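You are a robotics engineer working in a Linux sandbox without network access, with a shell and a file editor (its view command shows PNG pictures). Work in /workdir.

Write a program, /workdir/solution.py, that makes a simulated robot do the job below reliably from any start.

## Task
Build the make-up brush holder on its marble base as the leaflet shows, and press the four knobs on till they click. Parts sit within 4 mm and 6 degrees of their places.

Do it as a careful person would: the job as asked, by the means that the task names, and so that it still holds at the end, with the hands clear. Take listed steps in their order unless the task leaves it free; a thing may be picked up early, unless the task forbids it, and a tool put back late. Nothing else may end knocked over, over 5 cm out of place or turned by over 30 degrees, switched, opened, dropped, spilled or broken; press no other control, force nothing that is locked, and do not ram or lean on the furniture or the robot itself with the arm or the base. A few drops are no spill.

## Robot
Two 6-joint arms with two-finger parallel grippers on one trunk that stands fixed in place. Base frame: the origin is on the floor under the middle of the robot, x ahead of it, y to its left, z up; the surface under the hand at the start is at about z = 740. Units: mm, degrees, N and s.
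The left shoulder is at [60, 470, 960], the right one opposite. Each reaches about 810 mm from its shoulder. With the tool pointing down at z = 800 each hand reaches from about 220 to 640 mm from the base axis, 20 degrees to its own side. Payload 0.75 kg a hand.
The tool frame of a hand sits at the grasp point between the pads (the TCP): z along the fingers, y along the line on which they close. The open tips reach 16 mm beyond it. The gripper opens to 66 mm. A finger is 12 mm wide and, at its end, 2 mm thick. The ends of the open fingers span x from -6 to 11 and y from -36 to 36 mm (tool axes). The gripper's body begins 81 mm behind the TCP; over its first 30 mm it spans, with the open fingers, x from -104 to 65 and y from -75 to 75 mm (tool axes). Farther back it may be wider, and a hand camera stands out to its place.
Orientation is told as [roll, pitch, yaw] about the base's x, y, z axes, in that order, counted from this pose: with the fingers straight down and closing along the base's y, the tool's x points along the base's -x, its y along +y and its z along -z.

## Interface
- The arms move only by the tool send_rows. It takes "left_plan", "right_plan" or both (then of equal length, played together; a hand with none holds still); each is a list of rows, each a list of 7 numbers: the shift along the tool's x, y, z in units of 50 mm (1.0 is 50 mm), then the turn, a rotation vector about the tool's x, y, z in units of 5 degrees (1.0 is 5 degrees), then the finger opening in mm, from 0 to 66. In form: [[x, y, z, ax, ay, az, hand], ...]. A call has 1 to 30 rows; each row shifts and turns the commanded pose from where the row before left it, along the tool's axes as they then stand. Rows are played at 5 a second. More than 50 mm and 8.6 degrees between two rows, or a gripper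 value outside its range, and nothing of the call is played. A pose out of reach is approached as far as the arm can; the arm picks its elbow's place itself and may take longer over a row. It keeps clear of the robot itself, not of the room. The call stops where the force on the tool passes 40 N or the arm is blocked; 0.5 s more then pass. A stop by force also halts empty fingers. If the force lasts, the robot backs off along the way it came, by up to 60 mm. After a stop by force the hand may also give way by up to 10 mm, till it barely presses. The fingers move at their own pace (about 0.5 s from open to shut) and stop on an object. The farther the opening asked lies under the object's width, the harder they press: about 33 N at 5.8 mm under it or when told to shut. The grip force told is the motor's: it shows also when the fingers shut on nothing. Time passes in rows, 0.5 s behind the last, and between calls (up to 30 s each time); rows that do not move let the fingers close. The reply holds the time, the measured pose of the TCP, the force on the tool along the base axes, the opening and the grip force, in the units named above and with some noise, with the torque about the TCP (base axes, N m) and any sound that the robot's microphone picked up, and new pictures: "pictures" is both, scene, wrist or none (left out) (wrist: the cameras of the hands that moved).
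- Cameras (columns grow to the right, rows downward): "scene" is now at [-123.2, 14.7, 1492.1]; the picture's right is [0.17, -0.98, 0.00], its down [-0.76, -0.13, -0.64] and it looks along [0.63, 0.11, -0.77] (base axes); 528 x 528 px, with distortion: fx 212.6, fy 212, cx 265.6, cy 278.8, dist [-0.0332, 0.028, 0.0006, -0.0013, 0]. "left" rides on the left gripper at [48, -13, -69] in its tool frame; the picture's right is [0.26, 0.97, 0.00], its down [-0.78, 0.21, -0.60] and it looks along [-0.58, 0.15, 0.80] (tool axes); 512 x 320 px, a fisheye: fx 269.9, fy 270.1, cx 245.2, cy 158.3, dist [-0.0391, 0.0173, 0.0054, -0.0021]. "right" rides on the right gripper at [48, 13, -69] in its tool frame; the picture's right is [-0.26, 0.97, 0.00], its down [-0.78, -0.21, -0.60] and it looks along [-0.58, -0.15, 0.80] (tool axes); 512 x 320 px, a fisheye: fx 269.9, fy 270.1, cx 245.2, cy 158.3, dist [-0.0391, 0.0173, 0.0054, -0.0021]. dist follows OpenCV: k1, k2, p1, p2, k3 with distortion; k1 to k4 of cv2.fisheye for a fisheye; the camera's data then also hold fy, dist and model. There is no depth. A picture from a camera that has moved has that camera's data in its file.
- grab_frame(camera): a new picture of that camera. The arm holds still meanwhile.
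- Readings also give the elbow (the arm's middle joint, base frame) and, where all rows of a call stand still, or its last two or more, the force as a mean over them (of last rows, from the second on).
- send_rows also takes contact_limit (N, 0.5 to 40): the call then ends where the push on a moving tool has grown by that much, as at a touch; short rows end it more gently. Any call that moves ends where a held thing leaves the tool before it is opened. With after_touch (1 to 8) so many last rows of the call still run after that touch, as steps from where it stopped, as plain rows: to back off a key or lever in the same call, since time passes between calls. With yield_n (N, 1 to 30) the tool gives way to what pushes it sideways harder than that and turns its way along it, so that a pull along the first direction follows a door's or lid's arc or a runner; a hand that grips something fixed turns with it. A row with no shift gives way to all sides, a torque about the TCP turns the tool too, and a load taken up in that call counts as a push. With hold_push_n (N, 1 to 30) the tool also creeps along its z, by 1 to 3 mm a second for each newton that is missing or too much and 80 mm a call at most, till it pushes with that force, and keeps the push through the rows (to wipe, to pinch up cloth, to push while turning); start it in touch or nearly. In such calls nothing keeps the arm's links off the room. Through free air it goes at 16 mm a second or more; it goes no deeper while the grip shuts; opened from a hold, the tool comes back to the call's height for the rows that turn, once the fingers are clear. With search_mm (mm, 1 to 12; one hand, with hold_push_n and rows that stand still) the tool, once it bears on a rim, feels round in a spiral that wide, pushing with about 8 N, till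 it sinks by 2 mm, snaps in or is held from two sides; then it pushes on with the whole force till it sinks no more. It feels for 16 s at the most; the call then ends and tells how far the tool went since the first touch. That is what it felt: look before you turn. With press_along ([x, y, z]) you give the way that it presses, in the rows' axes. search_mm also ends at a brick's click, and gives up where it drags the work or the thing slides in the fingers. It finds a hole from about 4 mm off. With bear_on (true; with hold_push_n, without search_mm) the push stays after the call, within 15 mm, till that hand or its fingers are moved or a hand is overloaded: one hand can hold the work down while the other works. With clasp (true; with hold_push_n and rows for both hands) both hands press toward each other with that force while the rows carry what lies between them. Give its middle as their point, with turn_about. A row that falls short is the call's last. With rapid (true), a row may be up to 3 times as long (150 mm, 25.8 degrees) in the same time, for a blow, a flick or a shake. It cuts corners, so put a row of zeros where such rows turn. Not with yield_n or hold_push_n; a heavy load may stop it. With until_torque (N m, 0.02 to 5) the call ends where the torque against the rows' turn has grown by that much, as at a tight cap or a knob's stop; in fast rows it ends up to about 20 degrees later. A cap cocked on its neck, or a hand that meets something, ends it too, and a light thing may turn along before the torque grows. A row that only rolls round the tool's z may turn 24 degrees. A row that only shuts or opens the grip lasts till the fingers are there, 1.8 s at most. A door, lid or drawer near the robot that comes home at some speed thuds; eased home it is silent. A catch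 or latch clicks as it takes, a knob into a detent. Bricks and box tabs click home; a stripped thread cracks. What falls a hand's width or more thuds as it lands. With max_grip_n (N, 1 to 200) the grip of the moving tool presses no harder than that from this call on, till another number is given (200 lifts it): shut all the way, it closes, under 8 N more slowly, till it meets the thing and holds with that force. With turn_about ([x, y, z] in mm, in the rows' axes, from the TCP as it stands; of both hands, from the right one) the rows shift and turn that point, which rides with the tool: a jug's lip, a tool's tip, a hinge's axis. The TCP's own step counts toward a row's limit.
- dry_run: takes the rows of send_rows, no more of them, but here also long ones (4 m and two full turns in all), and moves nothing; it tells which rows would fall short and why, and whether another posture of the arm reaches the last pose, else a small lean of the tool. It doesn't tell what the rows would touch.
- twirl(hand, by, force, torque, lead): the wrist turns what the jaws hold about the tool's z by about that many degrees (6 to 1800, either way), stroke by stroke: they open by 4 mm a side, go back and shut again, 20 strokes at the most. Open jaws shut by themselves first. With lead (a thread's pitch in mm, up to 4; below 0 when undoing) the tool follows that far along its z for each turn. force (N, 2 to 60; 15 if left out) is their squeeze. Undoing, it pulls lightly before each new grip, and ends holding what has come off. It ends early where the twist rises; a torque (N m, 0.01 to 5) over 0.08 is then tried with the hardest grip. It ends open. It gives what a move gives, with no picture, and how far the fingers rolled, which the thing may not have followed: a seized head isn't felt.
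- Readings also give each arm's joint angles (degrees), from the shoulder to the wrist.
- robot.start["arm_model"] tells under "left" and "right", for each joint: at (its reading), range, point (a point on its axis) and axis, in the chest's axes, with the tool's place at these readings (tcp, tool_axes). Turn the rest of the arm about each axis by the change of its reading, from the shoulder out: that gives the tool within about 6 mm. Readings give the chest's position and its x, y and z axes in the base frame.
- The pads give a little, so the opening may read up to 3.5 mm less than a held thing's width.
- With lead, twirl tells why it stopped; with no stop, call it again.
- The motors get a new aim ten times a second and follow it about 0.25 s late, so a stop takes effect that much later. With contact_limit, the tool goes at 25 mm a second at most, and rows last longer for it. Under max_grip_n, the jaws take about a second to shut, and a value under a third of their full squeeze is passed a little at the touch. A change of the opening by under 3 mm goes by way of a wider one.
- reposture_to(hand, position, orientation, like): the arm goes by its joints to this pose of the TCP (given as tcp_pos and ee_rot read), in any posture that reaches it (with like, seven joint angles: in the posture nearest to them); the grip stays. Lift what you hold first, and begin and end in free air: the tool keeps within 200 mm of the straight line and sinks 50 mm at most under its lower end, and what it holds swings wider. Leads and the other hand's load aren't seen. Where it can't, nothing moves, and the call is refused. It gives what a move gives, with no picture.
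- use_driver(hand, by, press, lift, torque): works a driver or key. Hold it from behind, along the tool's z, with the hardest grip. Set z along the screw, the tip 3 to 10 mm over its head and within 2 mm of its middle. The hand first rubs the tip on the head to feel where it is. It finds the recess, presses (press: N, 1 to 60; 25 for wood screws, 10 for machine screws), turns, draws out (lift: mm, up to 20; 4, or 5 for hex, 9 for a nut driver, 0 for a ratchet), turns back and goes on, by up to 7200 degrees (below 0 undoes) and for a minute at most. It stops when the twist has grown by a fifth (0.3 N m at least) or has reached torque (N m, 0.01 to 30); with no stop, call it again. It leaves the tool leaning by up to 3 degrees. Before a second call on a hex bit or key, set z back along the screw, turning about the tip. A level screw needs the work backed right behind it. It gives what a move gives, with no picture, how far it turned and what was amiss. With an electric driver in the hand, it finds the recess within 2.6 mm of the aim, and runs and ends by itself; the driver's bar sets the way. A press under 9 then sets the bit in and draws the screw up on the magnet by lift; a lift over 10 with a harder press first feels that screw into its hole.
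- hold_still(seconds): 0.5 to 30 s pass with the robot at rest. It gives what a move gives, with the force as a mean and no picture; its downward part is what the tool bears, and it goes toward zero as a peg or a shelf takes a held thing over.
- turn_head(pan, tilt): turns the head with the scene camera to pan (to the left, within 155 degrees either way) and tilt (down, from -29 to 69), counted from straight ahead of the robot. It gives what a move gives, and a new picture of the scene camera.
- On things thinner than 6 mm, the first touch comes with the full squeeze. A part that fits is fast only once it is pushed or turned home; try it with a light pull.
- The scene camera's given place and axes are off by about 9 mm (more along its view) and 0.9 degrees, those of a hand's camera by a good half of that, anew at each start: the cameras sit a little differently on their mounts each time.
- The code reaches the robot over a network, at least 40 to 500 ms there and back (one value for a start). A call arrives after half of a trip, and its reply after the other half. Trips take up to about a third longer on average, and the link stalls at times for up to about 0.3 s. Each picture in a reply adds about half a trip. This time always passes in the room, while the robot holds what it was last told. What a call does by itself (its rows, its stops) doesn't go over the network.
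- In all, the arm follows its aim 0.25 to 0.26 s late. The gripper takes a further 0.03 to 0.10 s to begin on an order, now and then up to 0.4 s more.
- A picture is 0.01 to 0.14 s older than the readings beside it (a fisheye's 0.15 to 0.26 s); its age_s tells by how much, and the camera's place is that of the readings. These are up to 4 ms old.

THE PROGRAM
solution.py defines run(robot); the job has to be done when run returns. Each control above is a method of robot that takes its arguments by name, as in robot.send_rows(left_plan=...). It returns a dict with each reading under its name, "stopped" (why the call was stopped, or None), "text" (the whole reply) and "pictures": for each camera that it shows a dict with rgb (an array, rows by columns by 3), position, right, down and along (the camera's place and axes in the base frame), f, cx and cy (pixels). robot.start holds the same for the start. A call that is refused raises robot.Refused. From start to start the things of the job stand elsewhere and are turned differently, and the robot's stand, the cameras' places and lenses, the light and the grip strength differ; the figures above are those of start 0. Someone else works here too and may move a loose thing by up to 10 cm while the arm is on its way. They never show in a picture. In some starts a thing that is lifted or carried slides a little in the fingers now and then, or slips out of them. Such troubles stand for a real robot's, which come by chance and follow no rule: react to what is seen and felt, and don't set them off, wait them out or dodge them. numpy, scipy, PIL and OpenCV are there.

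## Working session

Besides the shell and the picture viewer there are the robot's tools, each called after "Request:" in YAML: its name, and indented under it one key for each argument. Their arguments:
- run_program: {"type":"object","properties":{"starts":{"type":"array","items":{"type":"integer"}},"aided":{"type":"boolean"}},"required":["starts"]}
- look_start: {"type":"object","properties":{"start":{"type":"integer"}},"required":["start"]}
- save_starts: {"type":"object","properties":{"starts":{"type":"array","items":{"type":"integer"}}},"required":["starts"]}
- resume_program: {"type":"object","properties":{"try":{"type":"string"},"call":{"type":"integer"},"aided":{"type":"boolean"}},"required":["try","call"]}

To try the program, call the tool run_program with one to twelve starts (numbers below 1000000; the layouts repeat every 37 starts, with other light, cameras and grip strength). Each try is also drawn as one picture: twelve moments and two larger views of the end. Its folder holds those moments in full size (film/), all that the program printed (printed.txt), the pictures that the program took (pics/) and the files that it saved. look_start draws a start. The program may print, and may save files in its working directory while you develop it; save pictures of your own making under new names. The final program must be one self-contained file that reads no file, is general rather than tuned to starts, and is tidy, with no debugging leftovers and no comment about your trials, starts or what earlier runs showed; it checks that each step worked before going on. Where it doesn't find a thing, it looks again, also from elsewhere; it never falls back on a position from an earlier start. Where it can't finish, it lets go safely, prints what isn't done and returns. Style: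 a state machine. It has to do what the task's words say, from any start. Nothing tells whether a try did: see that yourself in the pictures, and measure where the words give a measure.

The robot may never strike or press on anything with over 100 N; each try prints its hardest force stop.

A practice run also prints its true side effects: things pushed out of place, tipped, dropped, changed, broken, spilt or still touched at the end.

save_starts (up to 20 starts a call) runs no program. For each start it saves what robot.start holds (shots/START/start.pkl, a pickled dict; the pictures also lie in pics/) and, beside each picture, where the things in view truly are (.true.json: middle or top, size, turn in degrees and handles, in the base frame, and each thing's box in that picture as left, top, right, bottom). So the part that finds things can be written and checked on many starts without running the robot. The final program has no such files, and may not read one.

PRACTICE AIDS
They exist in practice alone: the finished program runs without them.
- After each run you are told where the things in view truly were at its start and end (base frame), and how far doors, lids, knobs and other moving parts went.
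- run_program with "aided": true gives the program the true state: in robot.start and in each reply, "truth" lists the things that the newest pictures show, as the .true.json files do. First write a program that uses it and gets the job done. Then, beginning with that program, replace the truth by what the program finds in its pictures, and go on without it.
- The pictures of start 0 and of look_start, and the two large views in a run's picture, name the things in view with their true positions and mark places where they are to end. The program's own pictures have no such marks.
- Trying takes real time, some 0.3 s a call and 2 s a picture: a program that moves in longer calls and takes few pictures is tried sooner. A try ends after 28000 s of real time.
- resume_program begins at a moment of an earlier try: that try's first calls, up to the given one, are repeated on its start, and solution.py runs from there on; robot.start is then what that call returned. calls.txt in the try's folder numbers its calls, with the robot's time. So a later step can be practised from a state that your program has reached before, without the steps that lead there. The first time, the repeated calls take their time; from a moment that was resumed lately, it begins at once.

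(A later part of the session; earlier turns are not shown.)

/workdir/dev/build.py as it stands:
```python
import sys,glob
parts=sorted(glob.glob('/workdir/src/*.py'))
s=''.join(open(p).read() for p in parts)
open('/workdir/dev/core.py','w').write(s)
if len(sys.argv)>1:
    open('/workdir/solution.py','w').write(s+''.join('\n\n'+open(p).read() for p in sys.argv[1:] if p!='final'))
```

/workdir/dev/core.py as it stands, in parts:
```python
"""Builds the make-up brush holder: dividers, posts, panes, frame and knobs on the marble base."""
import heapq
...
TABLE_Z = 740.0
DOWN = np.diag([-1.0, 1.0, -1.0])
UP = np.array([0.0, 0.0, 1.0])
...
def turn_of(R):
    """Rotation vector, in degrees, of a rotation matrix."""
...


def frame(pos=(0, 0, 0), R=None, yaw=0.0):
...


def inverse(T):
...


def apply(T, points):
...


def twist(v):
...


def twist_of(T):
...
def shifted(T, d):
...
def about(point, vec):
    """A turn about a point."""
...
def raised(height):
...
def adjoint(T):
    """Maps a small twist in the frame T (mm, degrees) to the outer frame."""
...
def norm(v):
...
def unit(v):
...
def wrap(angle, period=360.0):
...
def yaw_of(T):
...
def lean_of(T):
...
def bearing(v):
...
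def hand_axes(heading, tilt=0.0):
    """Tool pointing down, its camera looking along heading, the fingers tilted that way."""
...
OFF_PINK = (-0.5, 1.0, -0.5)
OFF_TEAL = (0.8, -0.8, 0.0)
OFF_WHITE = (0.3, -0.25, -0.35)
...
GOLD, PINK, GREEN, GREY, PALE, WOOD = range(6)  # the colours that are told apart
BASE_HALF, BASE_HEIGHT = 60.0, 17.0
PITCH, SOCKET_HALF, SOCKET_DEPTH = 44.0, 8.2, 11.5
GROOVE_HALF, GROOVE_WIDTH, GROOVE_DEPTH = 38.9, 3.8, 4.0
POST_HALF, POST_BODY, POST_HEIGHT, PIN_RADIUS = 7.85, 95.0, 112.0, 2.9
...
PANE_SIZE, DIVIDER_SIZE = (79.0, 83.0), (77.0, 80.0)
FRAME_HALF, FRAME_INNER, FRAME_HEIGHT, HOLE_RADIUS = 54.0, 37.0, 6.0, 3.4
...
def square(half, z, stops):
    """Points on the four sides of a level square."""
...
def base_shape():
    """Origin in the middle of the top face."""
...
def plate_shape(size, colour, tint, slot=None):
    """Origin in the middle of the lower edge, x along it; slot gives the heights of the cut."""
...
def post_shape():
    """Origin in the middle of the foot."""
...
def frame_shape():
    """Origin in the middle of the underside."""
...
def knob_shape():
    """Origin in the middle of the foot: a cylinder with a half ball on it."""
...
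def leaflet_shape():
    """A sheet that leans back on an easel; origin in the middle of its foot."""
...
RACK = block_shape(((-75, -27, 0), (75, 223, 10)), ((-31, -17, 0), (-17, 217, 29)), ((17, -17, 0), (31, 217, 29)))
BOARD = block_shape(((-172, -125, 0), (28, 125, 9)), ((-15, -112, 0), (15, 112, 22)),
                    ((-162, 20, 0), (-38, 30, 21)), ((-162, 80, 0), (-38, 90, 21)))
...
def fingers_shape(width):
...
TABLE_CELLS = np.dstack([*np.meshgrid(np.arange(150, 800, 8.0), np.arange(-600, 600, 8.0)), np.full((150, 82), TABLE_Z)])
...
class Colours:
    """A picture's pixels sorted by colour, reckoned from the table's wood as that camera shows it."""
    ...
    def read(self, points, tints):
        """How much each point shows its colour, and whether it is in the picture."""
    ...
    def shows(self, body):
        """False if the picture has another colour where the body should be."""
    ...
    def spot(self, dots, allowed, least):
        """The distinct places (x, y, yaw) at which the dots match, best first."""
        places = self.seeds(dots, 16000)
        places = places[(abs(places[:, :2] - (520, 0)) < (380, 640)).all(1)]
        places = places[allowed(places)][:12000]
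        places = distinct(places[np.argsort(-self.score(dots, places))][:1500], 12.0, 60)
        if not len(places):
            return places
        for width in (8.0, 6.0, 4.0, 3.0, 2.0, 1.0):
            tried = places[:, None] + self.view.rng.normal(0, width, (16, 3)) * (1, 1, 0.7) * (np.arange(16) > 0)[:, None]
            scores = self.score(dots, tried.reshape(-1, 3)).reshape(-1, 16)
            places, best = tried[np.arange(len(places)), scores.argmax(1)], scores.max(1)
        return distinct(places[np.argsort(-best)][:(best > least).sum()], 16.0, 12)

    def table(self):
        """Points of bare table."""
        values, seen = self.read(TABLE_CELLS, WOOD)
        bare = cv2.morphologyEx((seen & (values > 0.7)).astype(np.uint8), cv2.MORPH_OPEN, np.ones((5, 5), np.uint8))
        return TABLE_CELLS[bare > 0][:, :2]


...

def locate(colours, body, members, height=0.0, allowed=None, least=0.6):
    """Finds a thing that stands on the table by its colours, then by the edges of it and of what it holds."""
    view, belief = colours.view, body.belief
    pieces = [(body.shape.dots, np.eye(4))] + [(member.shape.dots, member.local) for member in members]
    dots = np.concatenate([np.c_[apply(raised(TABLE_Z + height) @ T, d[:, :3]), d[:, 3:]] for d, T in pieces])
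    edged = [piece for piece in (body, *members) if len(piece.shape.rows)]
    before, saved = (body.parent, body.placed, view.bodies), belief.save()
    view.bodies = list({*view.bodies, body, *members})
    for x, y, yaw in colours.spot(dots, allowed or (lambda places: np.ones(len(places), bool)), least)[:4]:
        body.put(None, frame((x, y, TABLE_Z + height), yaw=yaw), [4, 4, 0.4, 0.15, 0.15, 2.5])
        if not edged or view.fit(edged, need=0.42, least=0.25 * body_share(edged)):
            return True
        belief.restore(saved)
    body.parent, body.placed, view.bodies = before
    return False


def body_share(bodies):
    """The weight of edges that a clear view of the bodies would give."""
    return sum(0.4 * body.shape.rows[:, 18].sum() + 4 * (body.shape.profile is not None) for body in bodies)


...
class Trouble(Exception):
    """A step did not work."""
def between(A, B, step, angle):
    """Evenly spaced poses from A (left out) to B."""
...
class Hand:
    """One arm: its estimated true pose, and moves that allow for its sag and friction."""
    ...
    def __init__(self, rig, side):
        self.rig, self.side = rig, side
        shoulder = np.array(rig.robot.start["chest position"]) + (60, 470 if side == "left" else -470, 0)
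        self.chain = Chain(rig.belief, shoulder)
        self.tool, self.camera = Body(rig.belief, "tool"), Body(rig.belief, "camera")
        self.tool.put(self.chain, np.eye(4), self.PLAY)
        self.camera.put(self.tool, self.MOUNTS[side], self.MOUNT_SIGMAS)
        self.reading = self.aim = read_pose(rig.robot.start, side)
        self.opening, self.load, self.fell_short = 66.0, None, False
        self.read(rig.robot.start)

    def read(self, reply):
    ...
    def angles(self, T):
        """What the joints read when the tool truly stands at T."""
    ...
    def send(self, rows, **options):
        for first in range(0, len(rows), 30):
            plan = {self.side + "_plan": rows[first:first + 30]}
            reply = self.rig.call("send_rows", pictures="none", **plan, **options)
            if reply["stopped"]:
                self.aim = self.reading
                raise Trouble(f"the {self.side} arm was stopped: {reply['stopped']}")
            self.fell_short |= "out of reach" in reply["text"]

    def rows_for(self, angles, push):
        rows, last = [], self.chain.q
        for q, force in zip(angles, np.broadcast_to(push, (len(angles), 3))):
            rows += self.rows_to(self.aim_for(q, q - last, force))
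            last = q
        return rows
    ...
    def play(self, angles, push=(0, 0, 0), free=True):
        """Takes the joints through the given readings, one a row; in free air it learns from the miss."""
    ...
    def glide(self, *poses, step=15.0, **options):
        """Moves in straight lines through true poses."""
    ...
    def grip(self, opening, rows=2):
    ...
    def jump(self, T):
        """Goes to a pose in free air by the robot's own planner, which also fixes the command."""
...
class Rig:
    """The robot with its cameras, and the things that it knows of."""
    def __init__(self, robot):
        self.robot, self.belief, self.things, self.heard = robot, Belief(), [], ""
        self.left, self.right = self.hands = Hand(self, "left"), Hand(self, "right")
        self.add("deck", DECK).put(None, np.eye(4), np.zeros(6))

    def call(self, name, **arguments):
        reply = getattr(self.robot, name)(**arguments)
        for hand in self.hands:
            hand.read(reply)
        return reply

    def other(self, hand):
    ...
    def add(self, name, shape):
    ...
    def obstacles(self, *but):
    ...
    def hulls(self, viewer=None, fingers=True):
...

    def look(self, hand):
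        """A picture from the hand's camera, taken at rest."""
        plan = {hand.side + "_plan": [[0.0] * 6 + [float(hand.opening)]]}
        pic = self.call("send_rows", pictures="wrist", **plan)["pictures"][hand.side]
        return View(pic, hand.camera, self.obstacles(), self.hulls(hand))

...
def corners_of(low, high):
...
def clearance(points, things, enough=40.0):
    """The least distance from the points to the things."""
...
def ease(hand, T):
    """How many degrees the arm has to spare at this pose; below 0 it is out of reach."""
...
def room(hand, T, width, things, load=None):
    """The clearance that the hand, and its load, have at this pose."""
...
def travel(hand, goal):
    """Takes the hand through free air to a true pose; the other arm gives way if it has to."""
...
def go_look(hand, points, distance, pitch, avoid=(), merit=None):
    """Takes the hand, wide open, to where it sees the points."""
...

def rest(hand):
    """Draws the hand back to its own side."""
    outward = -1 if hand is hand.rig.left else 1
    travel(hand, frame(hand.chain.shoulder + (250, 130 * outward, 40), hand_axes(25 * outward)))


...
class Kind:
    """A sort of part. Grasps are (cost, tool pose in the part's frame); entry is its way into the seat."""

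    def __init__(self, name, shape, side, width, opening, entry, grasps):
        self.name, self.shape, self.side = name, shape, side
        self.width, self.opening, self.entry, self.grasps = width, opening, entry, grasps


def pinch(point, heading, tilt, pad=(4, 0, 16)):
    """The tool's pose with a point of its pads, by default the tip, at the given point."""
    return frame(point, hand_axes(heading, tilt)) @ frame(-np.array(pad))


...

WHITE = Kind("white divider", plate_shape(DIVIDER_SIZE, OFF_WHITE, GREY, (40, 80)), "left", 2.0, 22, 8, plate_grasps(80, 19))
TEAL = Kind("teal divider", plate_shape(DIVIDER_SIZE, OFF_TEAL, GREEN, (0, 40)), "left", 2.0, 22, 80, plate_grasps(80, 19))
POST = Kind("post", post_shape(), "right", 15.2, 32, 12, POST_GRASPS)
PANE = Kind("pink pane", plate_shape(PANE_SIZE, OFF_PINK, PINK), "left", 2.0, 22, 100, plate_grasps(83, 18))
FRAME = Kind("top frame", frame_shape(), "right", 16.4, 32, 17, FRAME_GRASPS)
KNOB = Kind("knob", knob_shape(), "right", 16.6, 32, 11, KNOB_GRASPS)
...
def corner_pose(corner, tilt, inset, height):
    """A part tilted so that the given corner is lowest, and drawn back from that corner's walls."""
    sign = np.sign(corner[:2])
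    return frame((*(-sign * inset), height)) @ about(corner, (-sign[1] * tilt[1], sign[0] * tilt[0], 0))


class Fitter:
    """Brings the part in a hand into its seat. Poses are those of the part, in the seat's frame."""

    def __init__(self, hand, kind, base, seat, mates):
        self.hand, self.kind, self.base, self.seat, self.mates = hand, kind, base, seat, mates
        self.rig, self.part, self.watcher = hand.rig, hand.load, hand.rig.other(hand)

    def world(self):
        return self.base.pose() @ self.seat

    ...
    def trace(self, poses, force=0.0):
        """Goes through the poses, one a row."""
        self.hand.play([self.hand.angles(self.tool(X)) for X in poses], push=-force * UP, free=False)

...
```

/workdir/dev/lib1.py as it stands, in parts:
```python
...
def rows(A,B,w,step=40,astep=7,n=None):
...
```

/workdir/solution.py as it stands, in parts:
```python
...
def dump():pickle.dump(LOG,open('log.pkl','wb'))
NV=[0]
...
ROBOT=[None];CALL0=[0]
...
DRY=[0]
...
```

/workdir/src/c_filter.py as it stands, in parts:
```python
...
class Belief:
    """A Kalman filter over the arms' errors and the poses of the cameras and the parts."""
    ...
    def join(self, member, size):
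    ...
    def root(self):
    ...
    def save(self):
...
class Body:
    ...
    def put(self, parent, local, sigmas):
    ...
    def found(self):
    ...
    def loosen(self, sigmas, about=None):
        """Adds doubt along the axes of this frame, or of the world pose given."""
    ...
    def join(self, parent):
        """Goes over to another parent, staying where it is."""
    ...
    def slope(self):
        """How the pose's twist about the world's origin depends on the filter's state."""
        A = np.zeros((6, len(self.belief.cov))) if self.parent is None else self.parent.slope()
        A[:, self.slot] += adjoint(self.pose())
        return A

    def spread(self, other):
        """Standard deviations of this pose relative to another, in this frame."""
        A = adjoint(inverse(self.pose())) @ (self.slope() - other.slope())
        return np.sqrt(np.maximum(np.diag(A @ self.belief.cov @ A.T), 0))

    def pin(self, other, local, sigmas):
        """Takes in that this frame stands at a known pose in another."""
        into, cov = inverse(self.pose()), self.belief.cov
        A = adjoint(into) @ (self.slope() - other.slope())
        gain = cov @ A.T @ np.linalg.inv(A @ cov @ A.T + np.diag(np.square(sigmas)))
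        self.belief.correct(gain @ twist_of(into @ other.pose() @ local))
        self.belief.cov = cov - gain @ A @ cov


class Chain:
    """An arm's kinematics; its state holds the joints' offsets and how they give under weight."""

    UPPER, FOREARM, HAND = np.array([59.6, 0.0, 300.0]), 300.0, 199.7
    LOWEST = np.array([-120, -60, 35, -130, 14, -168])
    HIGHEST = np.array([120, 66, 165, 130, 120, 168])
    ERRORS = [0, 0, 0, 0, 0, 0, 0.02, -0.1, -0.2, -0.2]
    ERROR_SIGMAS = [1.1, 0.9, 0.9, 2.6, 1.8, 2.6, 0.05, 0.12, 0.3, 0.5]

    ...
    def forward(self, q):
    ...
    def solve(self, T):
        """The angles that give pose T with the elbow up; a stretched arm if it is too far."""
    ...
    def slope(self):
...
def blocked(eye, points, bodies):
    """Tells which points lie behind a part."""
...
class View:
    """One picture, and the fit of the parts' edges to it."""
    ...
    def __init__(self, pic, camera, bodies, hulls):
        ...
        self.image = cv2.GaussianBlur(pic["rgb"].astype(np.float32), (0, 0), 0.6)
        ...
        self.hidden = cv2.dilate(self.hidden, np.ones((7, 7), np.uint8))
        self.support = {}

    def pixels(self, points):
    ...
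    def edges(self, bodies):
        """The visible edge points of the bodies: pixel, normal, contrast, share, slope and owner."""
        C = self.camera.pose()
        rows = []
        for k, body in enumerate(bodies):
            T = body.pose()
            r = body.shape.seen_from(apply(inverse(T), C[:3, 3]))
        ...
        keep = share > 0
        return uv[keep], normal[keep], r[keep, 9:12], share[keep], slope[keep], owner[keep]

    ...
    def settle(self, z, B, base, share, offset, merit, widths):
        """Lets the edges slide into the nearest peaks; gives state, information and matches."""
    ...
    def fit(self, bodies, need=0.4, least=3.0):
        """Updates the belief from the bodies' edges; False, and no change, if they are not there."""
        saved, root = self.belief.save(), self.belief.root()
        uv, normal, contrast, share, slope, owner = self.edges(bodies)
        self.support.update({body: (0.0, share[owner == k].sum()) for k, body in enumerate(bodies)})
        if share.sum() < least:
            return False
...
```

View /workdir/tmp/a.png

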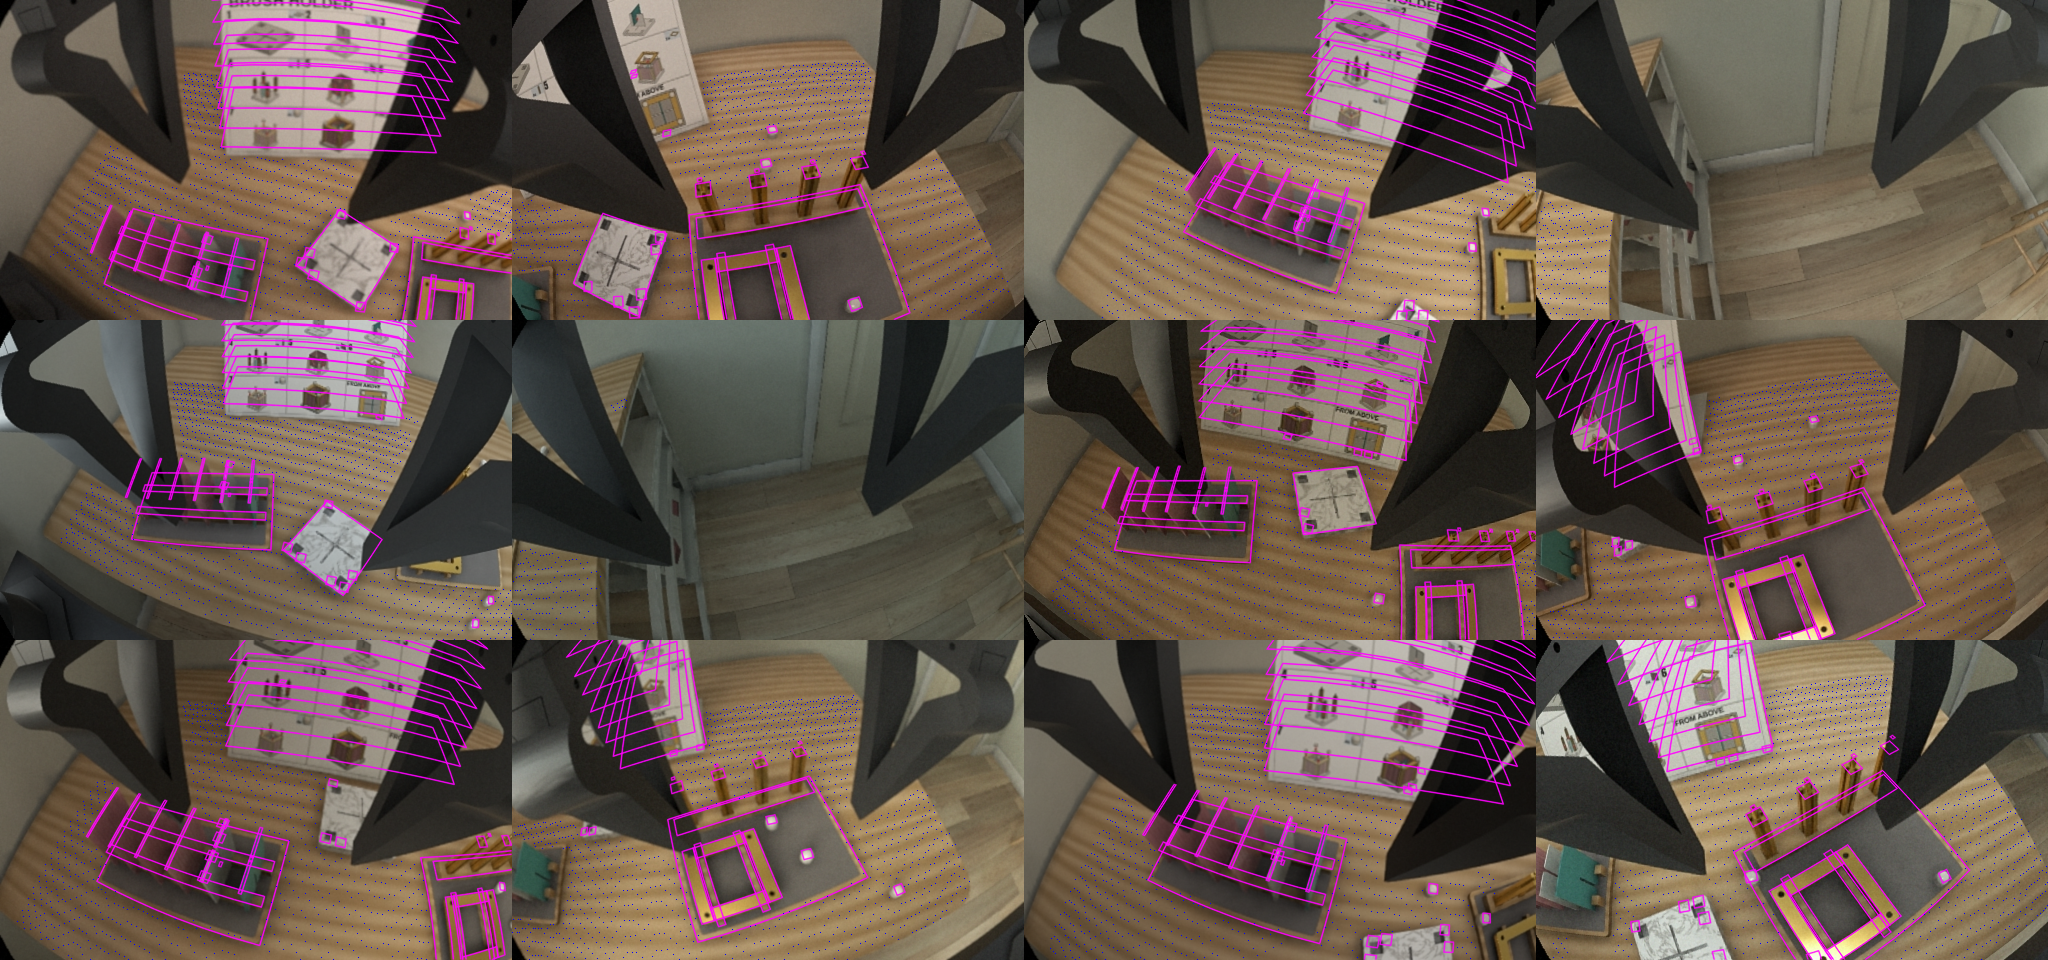

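```bash
cd /workdir; cat > tmp/sub.py <<'E'
def sub(path,a,b):
    path='/workdir/'+path;s=open(path).read();assert s.count(a)>=1,(path,a);open(path,'w').write(s.replace(a,b,1))
def cut(path,a,b,new):
    path='/workdir/'+path;s=open(path).read();i=s.index(a);j=s.index(b,i) if b else len(s);open(path,'w').write(s[:i]+new+s[j:])
E
python - <<'E'
import sys;sys.path[:0]=['tmp']
from sub import *
p='src/c_filter.py'
sub(p,"        self.support = {}\n","        self.support = self.exposed = 0.0\n")
sub(p,"        self.support.update({body: (0.0, share[owner == k].sum()) for k, body in enumerate(bodies)})\n","        self.support, self.exposed = 0.0, share.sum()\n")
cut(p,"        for k, body in enumerate(bodies):\n            mine =",None,'''        self.support, self.exposed = share @ match / share.sum(), share.sum()
        if self.support < need or norm(z) > 7.5:
            self.belief.restore(saved)
            return False
        self.belief.cov = root @ np.linalg.solve(information, root.T)
        return True


def confirm(views, body, doubts, about=None, good=0.55):
    """Fits a body with ever more doubt until it matches well. False if it is not there, None if it is hidden."""
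    belief = body.belief
    start, best, most, exposed = belief.save(), None, 0.0, 0.0
    for level, doubt in enumerate(doubts):
        belief.restore(start)
        body.loosen(doubt, about)
        fitted = [view for view in views if view.fit([body], need=0.42 if level else 0.3)]
        matched = sum(view.support * view.exposed for view in fitted)
        exposed = exposed if level else max(view.exposed for view in views)
        if best is None or matched > 1.2 * most + 1.2:
            best, most = belief.save(), matched
        if exposed < 3 or matched > good * sum(view.exposed for view in views):
            break
    belief.restore(best)
    return True if most > 0 else False if exposed > 5 else None
''')
s=open(p).read()
s=s.replace("uv, normal, contrast, share, slope, owner = self.edges","uv, normal, contrast, share, slope = self.edges").replace(", slope[keep], owner[keep]",", slope[keep]").replace("contrast, share, slope and owner.","contrast, share and slope.")
i=s.index("    def pin(");j=s.index("class Chain")
s=s[:i].rstrip()+"\n\n\n"+s[j:]
open(p,'w').write(s)
p='src/d_hand.py'
sub(p,'''            self.fell_short |= "out of reach" in reply["text"]
''','''            self.fell_short |= "out of reach" in reply["text"]
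            if self.load and not self.holds(self.load.kind):
                raise Trouble(f"the {self.load.name} slipped")

    def holds(self, kind):
        return abs(self.width - kind.width) < (1.2 if kind.width < 5 else 2.5)
''')
sub(p,'''        self.robot, self.belief, self.things, self.heard = robot, Belief(), [], ""
''','''        self.robot, self.belief, self.things, self.sounds, self.woods = robot, Belief(), [], "", {}
''')
sub(p,'''            hand.read(reply)
        return reply''','''            hand.read(reply)
        self.sounds += f" {reply.get('heard') or ''}"
        return reply''')
cut(p,"    def look(self, hand):",None,'''    def pictures(self, *hands):
        plans = {hand.side + "_plan": [[0.0] * 6 + [float(hand.opening)]] for hand in hands}
        pictures = self.call("send_rows", pictures="wrist", **plans)["pictures"]
        return [pictures[hand.side] for hand in hands]

    def look(self, *hands):
        """The views from the hands' cameras, taken at rest."""
        return [View(pic, hand.camera, self.obstacles(), self.hulls(hand)) for hand, pic in zip(hands, self.pictures(*hands))]

    def calibrate(self, hand):
        """Finds how the camera sits on its mount from the outline of the open fingers."""
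        pic, = self.pictures(hand)
        hand.tool.shape = fingers_shape(hand.width)
        hand.calibrated = View(pic, hand.camera, [], self.hulls(hand, fingers=False)).fit([hand.tool], need=0.6)
''')
sub(p,"self.opening, self.load, self.fell_short = 66.0, None, False","self.opening, self.load, self.fell_short, self.calibrated = 66.0, None, False, False")
sub(p,"        self.rig, self.side = rig, side\n        shoulder = np.array(rig.robot.start[\"chest position\"]) + (60, 470 if side == \"left\" else -470, 0)","        self.rig, self.side, self.sign = rig, side, 1 if side == \"left\" else -1\n        shoulder = np.array(rig.robot.start[\"chest position\"]) + (60, 470 * self.sign, 0)")
p='src/e_plan.py'
cut(p,"def rest(hand):",None,'''def rest_pose(hand):
    return frame(hand.chain.shoulder + (240, -130 * hand.sign, 60), hand_axes(-15 * hand.sign))


def rest(hand):
    """Draws the hand back to its own side."""
    travel(hand, rest_pose(hand))


def backed(T, distance):
    return T @ raised(-distance)


def let_go(hand, distance=45.0):
    """Takes the strain off the arm, opens the fingers a little and draws them back."""
    hand.load = None
    hand.glide(hand.pose(), free=False)
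    hand.grip(min(66.0, max(hand.opening, hand.width + 12)))
    hand.glide(backed(hand.pose(), distance), step=7, free=False)
''')
p='src/ca_find.py'
sub(p,'''    def table(self):''','''    def knobs(self, shape):
        """The places (x, y) of small pale things with no pale thing beside them."""
        return self.spot(shape.dots + (0, 0, TABLE_Z + 3, 0, 0), None, 0.88)[:, :2]

    def table(self):''')
sub(p,"        places = places[allowed(places)][:12000]\n","        places = (places if allowed is None else places[allowed(places)])[:12000]\n")
sub(p,"allowed or (lambda places: np.ones(len(places), bool)), least)[:4]","allowed, 0.6)[:4]")
sub(p,", allowed=None, least=0.6):",", allowed=None):")
sub(p,"if not edged or view.fit(","if view.fit(")
sub(p,"0.4 * body.shape.rows[:, 18].sum() + 4 * (body.shape.profile is not None) for body","0.4 * body.shape.rows[:, 18].sum() for body")
E
cat > src/f_parts.py <<'E'


# ---------------------------------------------------------------- the parts and how they are held

QUARTERS = (0, 90, 180, 270)
TILTS = (0, 15, 25, 32, 39, 46)
POST_TOP = POST_BODY - SOCKET_DEPTH
PIN_LENGTH = POST_HEIGHT - POST_BODY


class Kind:
    """A sort of part.

    width is what the fingers read on it, entry the length of its way into the seat and slack how
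    high it may stand there. Grasps are pairs of a cost and the tool's pose in the part's frame.
    """

    def __init__(self, name, shape, width, entry, slack, grasps):
        self.name, self.shape, self.width, self.entry, self.slack = name, shape, width, entry, slack
        self.opening = 22.0 if width < 5 else 32.0
        self.grasps = sorted(grasps, key=lambda option: option[0])


class Part(Body):
    def __init__(self, rig, kind):
        super().__init__(rig.belief, kind.name, kind.shape)
        self.kind, self.seat, self.home = kind, None, None
        rig.things.append(self)

    def stow(self, holder, local, sigmas):
        self.home = holder, local, sigmas
        self.put(*self.home)


def pinch(point, heading, tilt, pad=(4, 0, 16)):
    """The tool's pose with a point of its pads, by default the tip, at the given point."""
    return frame(point, hand_axes(heading, tilt)) @ frame(-np.array(pad))


def plate_grasps(height, offset):
    return [(0.2 * abs(tilt), frame(yaw=yaw) @ pinch((-offset, 0, height - 19), 0, tilt))
            for yaw in (0, 180) for tilt in (0, -12, 12, -24, 24)]


POST_GRASPS = [(0.15 * tilt + 0.05 * (z - 70), pinch((0, 0, z), yaw, tilt, (3, 0, 7)))
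               for yaw in QUARTERS for tilt in TILTS for z in (70, 82)]
FRAME_GRASPS = [(0.15 * tilt, frame(yaw=yaw) @ pinch((0, 45.5 * side, -3), 0, tilt, (5, 0, 16)))
                for yaw in QUARTERS for side in (-1, 1) for tilt in TILTS]
KNOB_GRASPS = [(0.15 * tilt, pinch((0, 0, 3.5 + tilt / 30), yaw, tilt, (3, 0, 15)))
               for yaw in range(0, 360, 20) for tilt in TILTS]
BASE_GRASPS = [(0.3 * tilt, frame(yaw=yaw) @ pinch((56.1, y, -6), heading, tilt))
               for yaw in QUARTERS for y in (-PITCH, PITCH) for heading in (-90, 90) for tilt in (0, 12, 24)]

BASE = Kind("marble base", base_shape(), 7.4, 0, 0, BASE_GRASPS)
WHITE = Kind("white divider", plate_shape(DIVIDER_SIZE, OFF_WHITE, GREY, (40, 80)), 2.0, 4, 2.3, plate_grasps(80, 19))
TEAL = Kind("teal divider", plate_shape(DIVIDER_SIZE, OFF_TEAL, GREEN, (0, 40)), 2.0, 80, 2.3, plate_grasps(80, 19))
POST = Kind("post", post_shape(), 15.2, SOCKET_DEPTH, 4.0, POST_GRASPS)
PANE = Kind("pink pane", plate_shape(PANE_SIZE, OFF_PINK, PINK), 2.0, 100, 4.0, plate_grasps(83, 18))
FRAME = Kind("top frame", frame_shape(), 16.4, PIN_LENGTH, 3.5, FRAME_GRASPS)
KNOB = Kind("knob", knob_shape(), 16.6, 10, 3.5, KNOB_GRASPS)


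def plan_move(hand, part, seats):
    """The best score, grasp and number of a seat (a world pose) for taking the part to one of the seats."""
    kind, things, best = part.kind, hand.rig.obstacles(part), (-np.inf, None, None)
    for cost, grasp in kind.grasps:
        G = part.pose() @ grasp
        spare = min(ease(hand, G), ease(hand, shifted(G, 60 * UP)) + 5, 18)
        if spare < 0 or 6 + 0.6 * spare - cost < best[0]:
            continue
        free = min(6, *(room(hand, backed(G, back), kind.opening, things) for back in (0, 25, 50)))
        for index, seat in enumerate(seats):
            X = seat @ grasp
            both = min(spare, ease(hand, X), ease(hand, shifted(X, (kind.entry + 12) * UP)) + 3)
            score = 0.6 * both - cost - abs(hand.angles(X)[5]) / 60
            if both > 0 and score + free > best[0]:
                least = min(free, room(hand, X, kind.width + 10, things))
                if least > -0.5 and score + least > best[0]:
                    best = score + least, grasp, index
    return best


def sight(hand, part, doubt):
    """Checks with the hand's camera that the part is still there, and finds just where."""
    view, = hand.rig.look(hand)
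    level = np.array([1, 1, 0.3, 0.5, 0.5, 0.6]) if part.kind is not KNOB else np.array([1, 1, 0.3, 0, 0, 0])
    if not confirm([view], part, [doubt * level, 4 * level]) or not Colours(view, hand.rig.woods).shows(part):
        raise Trouble(f"the {part.name} is not where it was")


def reach_for(hand, part, grasp, opening, near):
    """Brings the open fingers round the part, with a look from afar and one from near."""
    hand.opening = opening + 14
    travel(hand, backed(part.pose() @ grasp, 60))
    sight(hand, part, 1.0)
    hand.opening = opening
    hand.glide(backed(part.pose() @ grasp, near))
    sight(hand, part, 0.3)
    hand.settle(backed(part.pose() @ grasp, near), slack=(near / 15, 2.5))
    hand.glide(part.pose() @ grasp, step=near / 4)


def close_on(hand, part):
    hand.grip(0, 3)
    if not hand.holds(part.kind):
        raise Trouble(f"the fingers missed the {part.name}")
    hand.load = part


def pick(hand, part, grasp):
    """Takes the part and lifts it clear."""
    reach_for(hand, part, grasp, part.kind.opening, 28)
    hand.settle(part.pose() @ grasp, slack=(1.2, 1.5), tries=2)
    close_on(hand, part)
    offset = twist_of(inverse(hand.pose()) @ part.pose() @ grasp) * (1, 0, 1, 0, part.kind is not KNOB, 0)
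    part.put(hand.tool, twist(offset) @ inverse(grasp), np.zeros(6))
    part.loosen([0.8, 0.25, 0.8, 0.6, 1.5, 0.6], about=hand.pose())
    start = hand.pose()
    hand.play([hand.angles(shifted(start, z * UP)) for z in (3, 7, 12, 18, 26, 36, 45)], free=False)


def set_down(hand, T):
    """Stands the load at a pose and leaves it there."""
    part = hand.load
    travel(hand, shifted(T, 25 * UP) @ inverse(part.local))
    hand.settle(shifted(T, 25 * UP) @ inverse(part.local))
    hand.glide(shifted(T, -2.5 * UP) @ inverse(part.local), step=4, free=False)
    part.put(None, shifted(part.pose(), (T[2, 3] - part.place()[2]) * UP), [2, 2, 0.5, 0.1, 0.1, 1])
    let_go(hand)
E
cat > src/g_fit.py <<'E'


# ---------------------------------------------------------------- seating a part

BASE_DOUBTS = [(k, k, 0, 0, 0, k) for k in (0.3, 2.5, 7.0)]
LEAN_DOUBTS = [(0.1, 0.1, 0.1, 0.5, 0.5, 0.2), (0.3, 0.3, 0.5, 2.0, 2.0, 0.6)]
SEAT_DOUBTS = {WHITE: [(0.2, 0.2, 0.1, k, 0.1, 0.2) for k in (1.0, 6.0)],
               FRAME: [(k, k, 0.3 * k, 0.2 * k, 0.2 * k, 0.4 * k) for k in (0.5, 2.5)],
               KNOB: [(k, k, k, 0, 0, 0) for k in (0.6, 2.0)]}


def confirm_seated(views, part):
    return confirm(views, part, SEAT_DOUBTS.get(part.kind, LEAN_DOUBTS))


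def corner_pose(corner, tilt, inset, height):
    """A part tilted so that the given corner is lowest, and drawn back from that corner's walls."""
    sign = np.sign(corner[:2])
    return frame((*(-sign * inset), height)) @ about(corner, (-sign[1] * tilt[1], sign[0] * tilt[0], 0))


def stray(attempt):
    """After the first attempts, each aims a little beside the place where the seat was seen."""
    return (attempt > 1) * 1.3 * np.array([np.cos(2.4 * attempt), np.sin(2.4 * attempt), 0])


class Fitter:
    """Brings the part in a hand into its seat. Poses are those of the part, in the seat's frame."""

    def __init__(self, hand, base, seat, mates, sights):
        self.hand, self.base, self.seat, self.mates, self.sights = hand, base, seat, mates, sights
        self.rig, self.part, self.kind, self.watcher = hand.rig, hand.load, hand.load.kind, hand.rig.other(hand)
        self.attempts = 0

    def world(self):
        return self.base.pose() @ self.seat

    def tool(self, X):
        return self.world() @ X @ inverse(self.part.local)

    def pose(self, body=None):
        return inverse(self.world()) @ (body or self.part).pose()

    def height(self, point=(0, 0, 0)):
        return apply(self.pose(), point)[2]

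    def over(self, mate, height):
        """The place on the seat's floor under a point of a mate's axis."""
        return apply(self.pose(mate), (0, 0, height)) * (1, 1, 0)

    def held_end(self):
        return np.sign(inverse(self.part.local)[0, 3])

    def engaged(self):
        return norm(self.pose()[:2, 3]) < 14 and self.height() < self.kind.entry + 20

    def seated(self):
        X, boxes = self.pose(), np.array(self.part.shape.boxes)
        foot = apply(X, corners_of(boxes[:, 0].min(0), boxes[:, 1].max(0) * (1, 1, 0)))
        return foot[:, 2].max() < self.kind.slack and norm(X[:2, 3]) < 4 and lean_of(X) < 6

    def watch(self, shun=None):
        """Sets the other hand to see the seat from the side that this hand's camera cannot judge."""
        poses = [self.tool(raised(self.kind.entry + 12)), self.tool(np.eye(4))]

        def merit(eye):
            across = abs(unit((eye - self.world()[:3, 3])[:2]) @ unit(poses[1][:2, 1]))
            return 1.5 * min(across, 0.8) - (0 if shun is None else 4 * (norm(eye - shun) < 70))

        go_look(self.watcher, apply(self.world(), self.sights), 160, 38, poses, merit)

    def look(self, slide=0.3):
        """Finds the base, the part in the fingers and its mates with both hands' cameras."""
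        views = self.rig.look(self.watcher, self.hand)
        if not confirm(views, self.base, BASE_DOUBTS):
            raise Trouble("the base is not where it was")
        slides = [(k, 0.1, k, 0.2, k + 0.2, 0.2) for k in (slide, 3.0, 8.0)]
        if confirm(views, self.part, slides, self.hand.pose()) is False:
            raise Trouble(f"the {self.part.name} does not show in the fingers")
        for mate in self.mates:
            if confirm_seated(views, mate) is False and self.kind in (TEAL, PANE):
                raise Trouble(f"the {mate.name} does not show in its seat")

    def hover(self, X, point=(0, 0, 0), slack=0.8):
        self.hand.glide(self.tool(X), step=8)
        self.hand.settle(self.tool(X), apply(self.part.local, point), (slack, 1.2), tries=4)

    def press(self, *poses, step=1.5, force=0.0):
        self.hand.glide(*map(self.tool, poses), step=step, push=-force * UP, free=False)

    def trace(self, poses):
        """Goes through the poses, one a row."""
        self.hand.play([self.hand.angles(self.tool(X)) for X in poses], free=False)

    def lift(self, height):
        self.press(raised(height - self.height()) @ self.pose(), step=4)

    def find_slot(self, slot, corner, tilt, inset, attempt):
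        """Sets a plate's low corner into a slot: straight, or rolled and slid across it. True if it sank."""
        roll, across = (8, 1.2) if attempt % 2 else (0, 0)
        corner = np.array([corner, 1.5 * (-1) ** (attempt // 2), 0])

        def pose(aside, height):
            return frame(stray(attempt) * (0, 1, 0)) @ slot @ corner_pose(corner, (tilt, roll), np.array([inset, aside]), height)

        self.hover(pose(across, 2.5), corner, 0.9 if roll else 0.5)
        self.press(pose(across, -2.5 if roll else -4.5))
        if roll:
            self.press(pose(-1.5, -4.5), step=0.8)
        return self.height(corner) < slot[2, 3] - 1.8


def seat_white(f, attempt):
    """One end goes into the groove and slides home; then the other end comes down."""
    end = np.array([38.5 * f.held_end(), 0, 0])
    if f.height() < GROOVE_DEPTH + 2:
        f.lift(GROOVE_DEPTH + 6)
    if f.find_slot(raised(GROOVE_DEPTH), end[0], 4, 3, attempt):
        f.press(corner_pose(end, (4, 0), -1.5, 0), corner_pose(end, (0, 0), -1.5, -1.5), step=1.2)
        f.press(raised(-3))


def seat_teal(f, attempt):
    """Through the white divider's slot, along until the slots meet, and down into the groove."""
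    white, = f.mates
    way = np.array([1 if f.over(white, 80)[0] > 0 else -1, 0, 0])
    if f.height() > 77:
        if f.height() < 82:
            f.lift(85)
        aside = f.over(white, 40) * (1, 0, 0) + f.over(white, 80) * (0, 1, 0) - 3 * way
        if not f.find_slot(frame(aside + 80 * UP), 0, 0, 0, attempt):
            return
        f.press(frame(aside + 72 * UP))
        f.press(frame(aside + 43 * UP), step=4)
        f.look()
    if f.height() > 37.5:
        start = f.over(white, 40) - 2 * way
        f.press(frame(start + 42 * UP))
        for leg in range(5):
            f.trace([frame(start + way * (3 * leg + k / 4) + (0, (0, 1, 0, -1)[k % 4], max(35.5, 42 - k - 12 * leg)))
                     for k in range(1, 13)])
            if f.height() < 38:
                break
        else:
            return
        f.press(raised(35), step=1.2)
        f.press(raised(9), step=3)
    end = np.array([38.5 * f.held_end(), 0, 0])
    for swing in (0, 1.5, 2.5):
        def pose(inset, height, tilt, k):
            return frame(yaw=swing * np.sin(0.75 * k)) @ corner_pose(end, (tilt, 0), inset, height)

        f.press(pose(1.2, GROOVE_DEPTH + 1, 2, 0))
        steps = np.linspace(0, 1, 18 if swing else 6)[1:]
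        f.trace([pose(1.2, 4 - 5 * t, 2, 17 * t) for t in steps] + [pose(-1.2, -1 - t, 2 - 2 * t, 17 * t) for t in steps])
        f.press(raised(-3))
        if f.seated():
            return


def seat_post(f, attempt):
    """The lowest corner goes in first and slides into the socket's corner; then the post is stood up."""
    wrist = unit(apply(inverse(f.world()), backed(f.hand.pose(), 200)[:3, 3] + f.hand.chain.shoulder - f.hand.pose()[:3, 3])[:2])
    things = f.rig.obstacles(f.part)

    def merit(corner):
        T = f.tool(corner_pose(corner, (6, 6), 0, SOCKET_DEPTH))
        return corner[:2] @ wrist + 2 * min(ease(f.hand, T), 8) + 3 * min(room(f.hand, T, f.hand.width, things), 4)

    corner = sorted(square(POST_HALF, 0, (POST_HALF,)), key=merit, reverse=True)[attempt % 3 == 2]

    def pose(inset, height, tilt=6):
        return frame(stray(attempt)) @ corner_pose(corner, (tilt, tilt), inset, SOCKET_DEPTH + height)

    if f.height() < SOCKET_DEPTH + 2:
        f.lift(SOCKET_DEPTH + 5)
    f.hover(pose(3.2, 3), corner, 1.0)
    f.press(pose(3.2, -3))
    f.press(pose(-2.2, -4.5), step=1)
    f.press(pose(-1.2, -7, 4))
    if f.height(corner) < SOCKET_DEPTH - 2.5:
        f.press(raised(3), raised(-2.5), step=2)


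def seat_pane(f, attempt):
    """One corner goes into a post's groove, then the other; then the pane slides down."""
    end = np.array([39.5 * f.held_end(), 0, 0])

    def tops():
        return sorted((f.over(post, POST_BODY) for post in f.mates), key=lambda top: top[0])

    def mouth():
        first, second = tops()
        return frame((first + second) / 2 + POST_TOP * UP, yaw=bearing(second - first))

    def pose(inset, height, tilt, yaw=0.0):
        return mouth() @ about(end, (0, 0, yaw)) @ corner_pose(end, (tilt, 0), inset, height)

    if f.height() < POST_TOP + 3:
        f.lift(POST_TOP + 6)
    if f.height() > POST_TOP + 12:
        f.hover(pose(0.3, 21, 0), end, 1.0)
        f.hover(pose(0.7, 3, 3), end, 1.0)
        f.look()
    if not f.find_slot(mouth(), end[0], 3, 0.7, 2 * attempt if attempt < 2 else attempt):
        return
    for yaw in (0, 0.7, -0.7):
        f.press(pose(-0.6, -4, 3, yaw), pose(-0.6, -6.5, 0, yaw), step=1)
        if f.height() < POST_TOP - 3:
            break
        f.press(pose(0, -4, 4.5))
    else:
        return
    f.press(raised(62), step=3)
    f.look()
    if norm(np.subtract(*tops())) > 2 * PITCH + 2.6:
        return
    for height in (44, 26, 10, -3):
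        f.press(raised(height), step=4.5)
        if f.height() > max(height, 0) + 5:
            return


def slip_over(f, pins, attempt):
    """Lowers a part with holes onto pins whose middle is given by a function. True if it went on."""
    entry = f.kind.entry
    if f.height() < entry + 2:
        f.lift(entry + 4)
    if not attempt:
        f.hover(frame(pins() + (entry + 3) * UP), slack=1.2)
        f.look()
    middle = pins() + stray(attempt)
    f.hover(frame(middle + (entry + 3) * UP), slack=0.7)
    f.press(frame(middle + (entry - 7) * UP))
    if f.height() > entry - 4:
        f.trace([frame(middle + (k / 9 * np.cos(k), k / 9 * np.sin(k), entry - 7)) for k in range(19)])
    if f.height() > entry - 4:
        return False
    f.press(frame(pins() - 3 * UP), step=2)
    return True


def seat_frame(f, attempt):
    slip_over(f, lambda: np.mean([f.over(post, POST_HEIGHT) for post in f.mates], 0), attempt)


def clicked(rig):
    return rig.sounds.rfind("snap") > rig.sounds.rfind("pop")


def seat_knob(f, attempt):
    """The knob goes over the pin that stands out of the frame, and is pressed till it clicks."""
    def pin():
        holes = apply(f.pose(f.mates[0]), square(PITCH, 0, (PITCH,))) * (1, 1, 0)
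        return min(holes, key=norm)

    if clicked(f.rig) or slip_over(f, pin, attempt):
        for force in (3, 6, 10, 15):
            if clicked(f.rig):
                return
            f.press(frame(pin() - 3 * UP), force=force)


ROUTINES = {WHITE: seat_white, TEAL: seat_teal, POST: seat_post, PANE: seat_pane, FRAME: seat_frame, KNOB: seat_knob}
E
cat > src/h_job.py <<'E'


# ---------------------------------------------------------------- where the base should stand

def strain(rig, places):
    """How hard the arms find it to reach all seats of a base at these places (x, y, yaw)."""
    terms = []
    for hand, askew_cost, limit, scale in ((rig.left, -0.8, 490, 25), (rig.right, 1.1, 610, 40)):
        x, y = (places[:, :2] - hand.chain.shoulder[:2]).T
        askew = abs(wrap(places[:, 2] - np.degrees(np.arctan2(y, x)), 90))
        terms.append(np.maximum(np.hypot(x, y) + askew_cost * askew - limit, 0) / scale)
    return np.hypot(*terms)


def inset_in(outline, points):
    """How far the points lie inside a convex outline that runs anticlockwise."""
    along = unit(np.roll(outline, -1, 0) - outline)
    inward = np.c_[-along[:, 1], along[:, 0]]
    return (points @ inward.T - (outline * inward).sum(1)).min(-1)


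def off_path(points, start, ends):
    """The distances of points from the lines that lead from a start to each end."""
    way = ends - start
    t = np.clip((points - start) @ way.T / (np.square(way).sum(1) + 1e-9), 0, 1)
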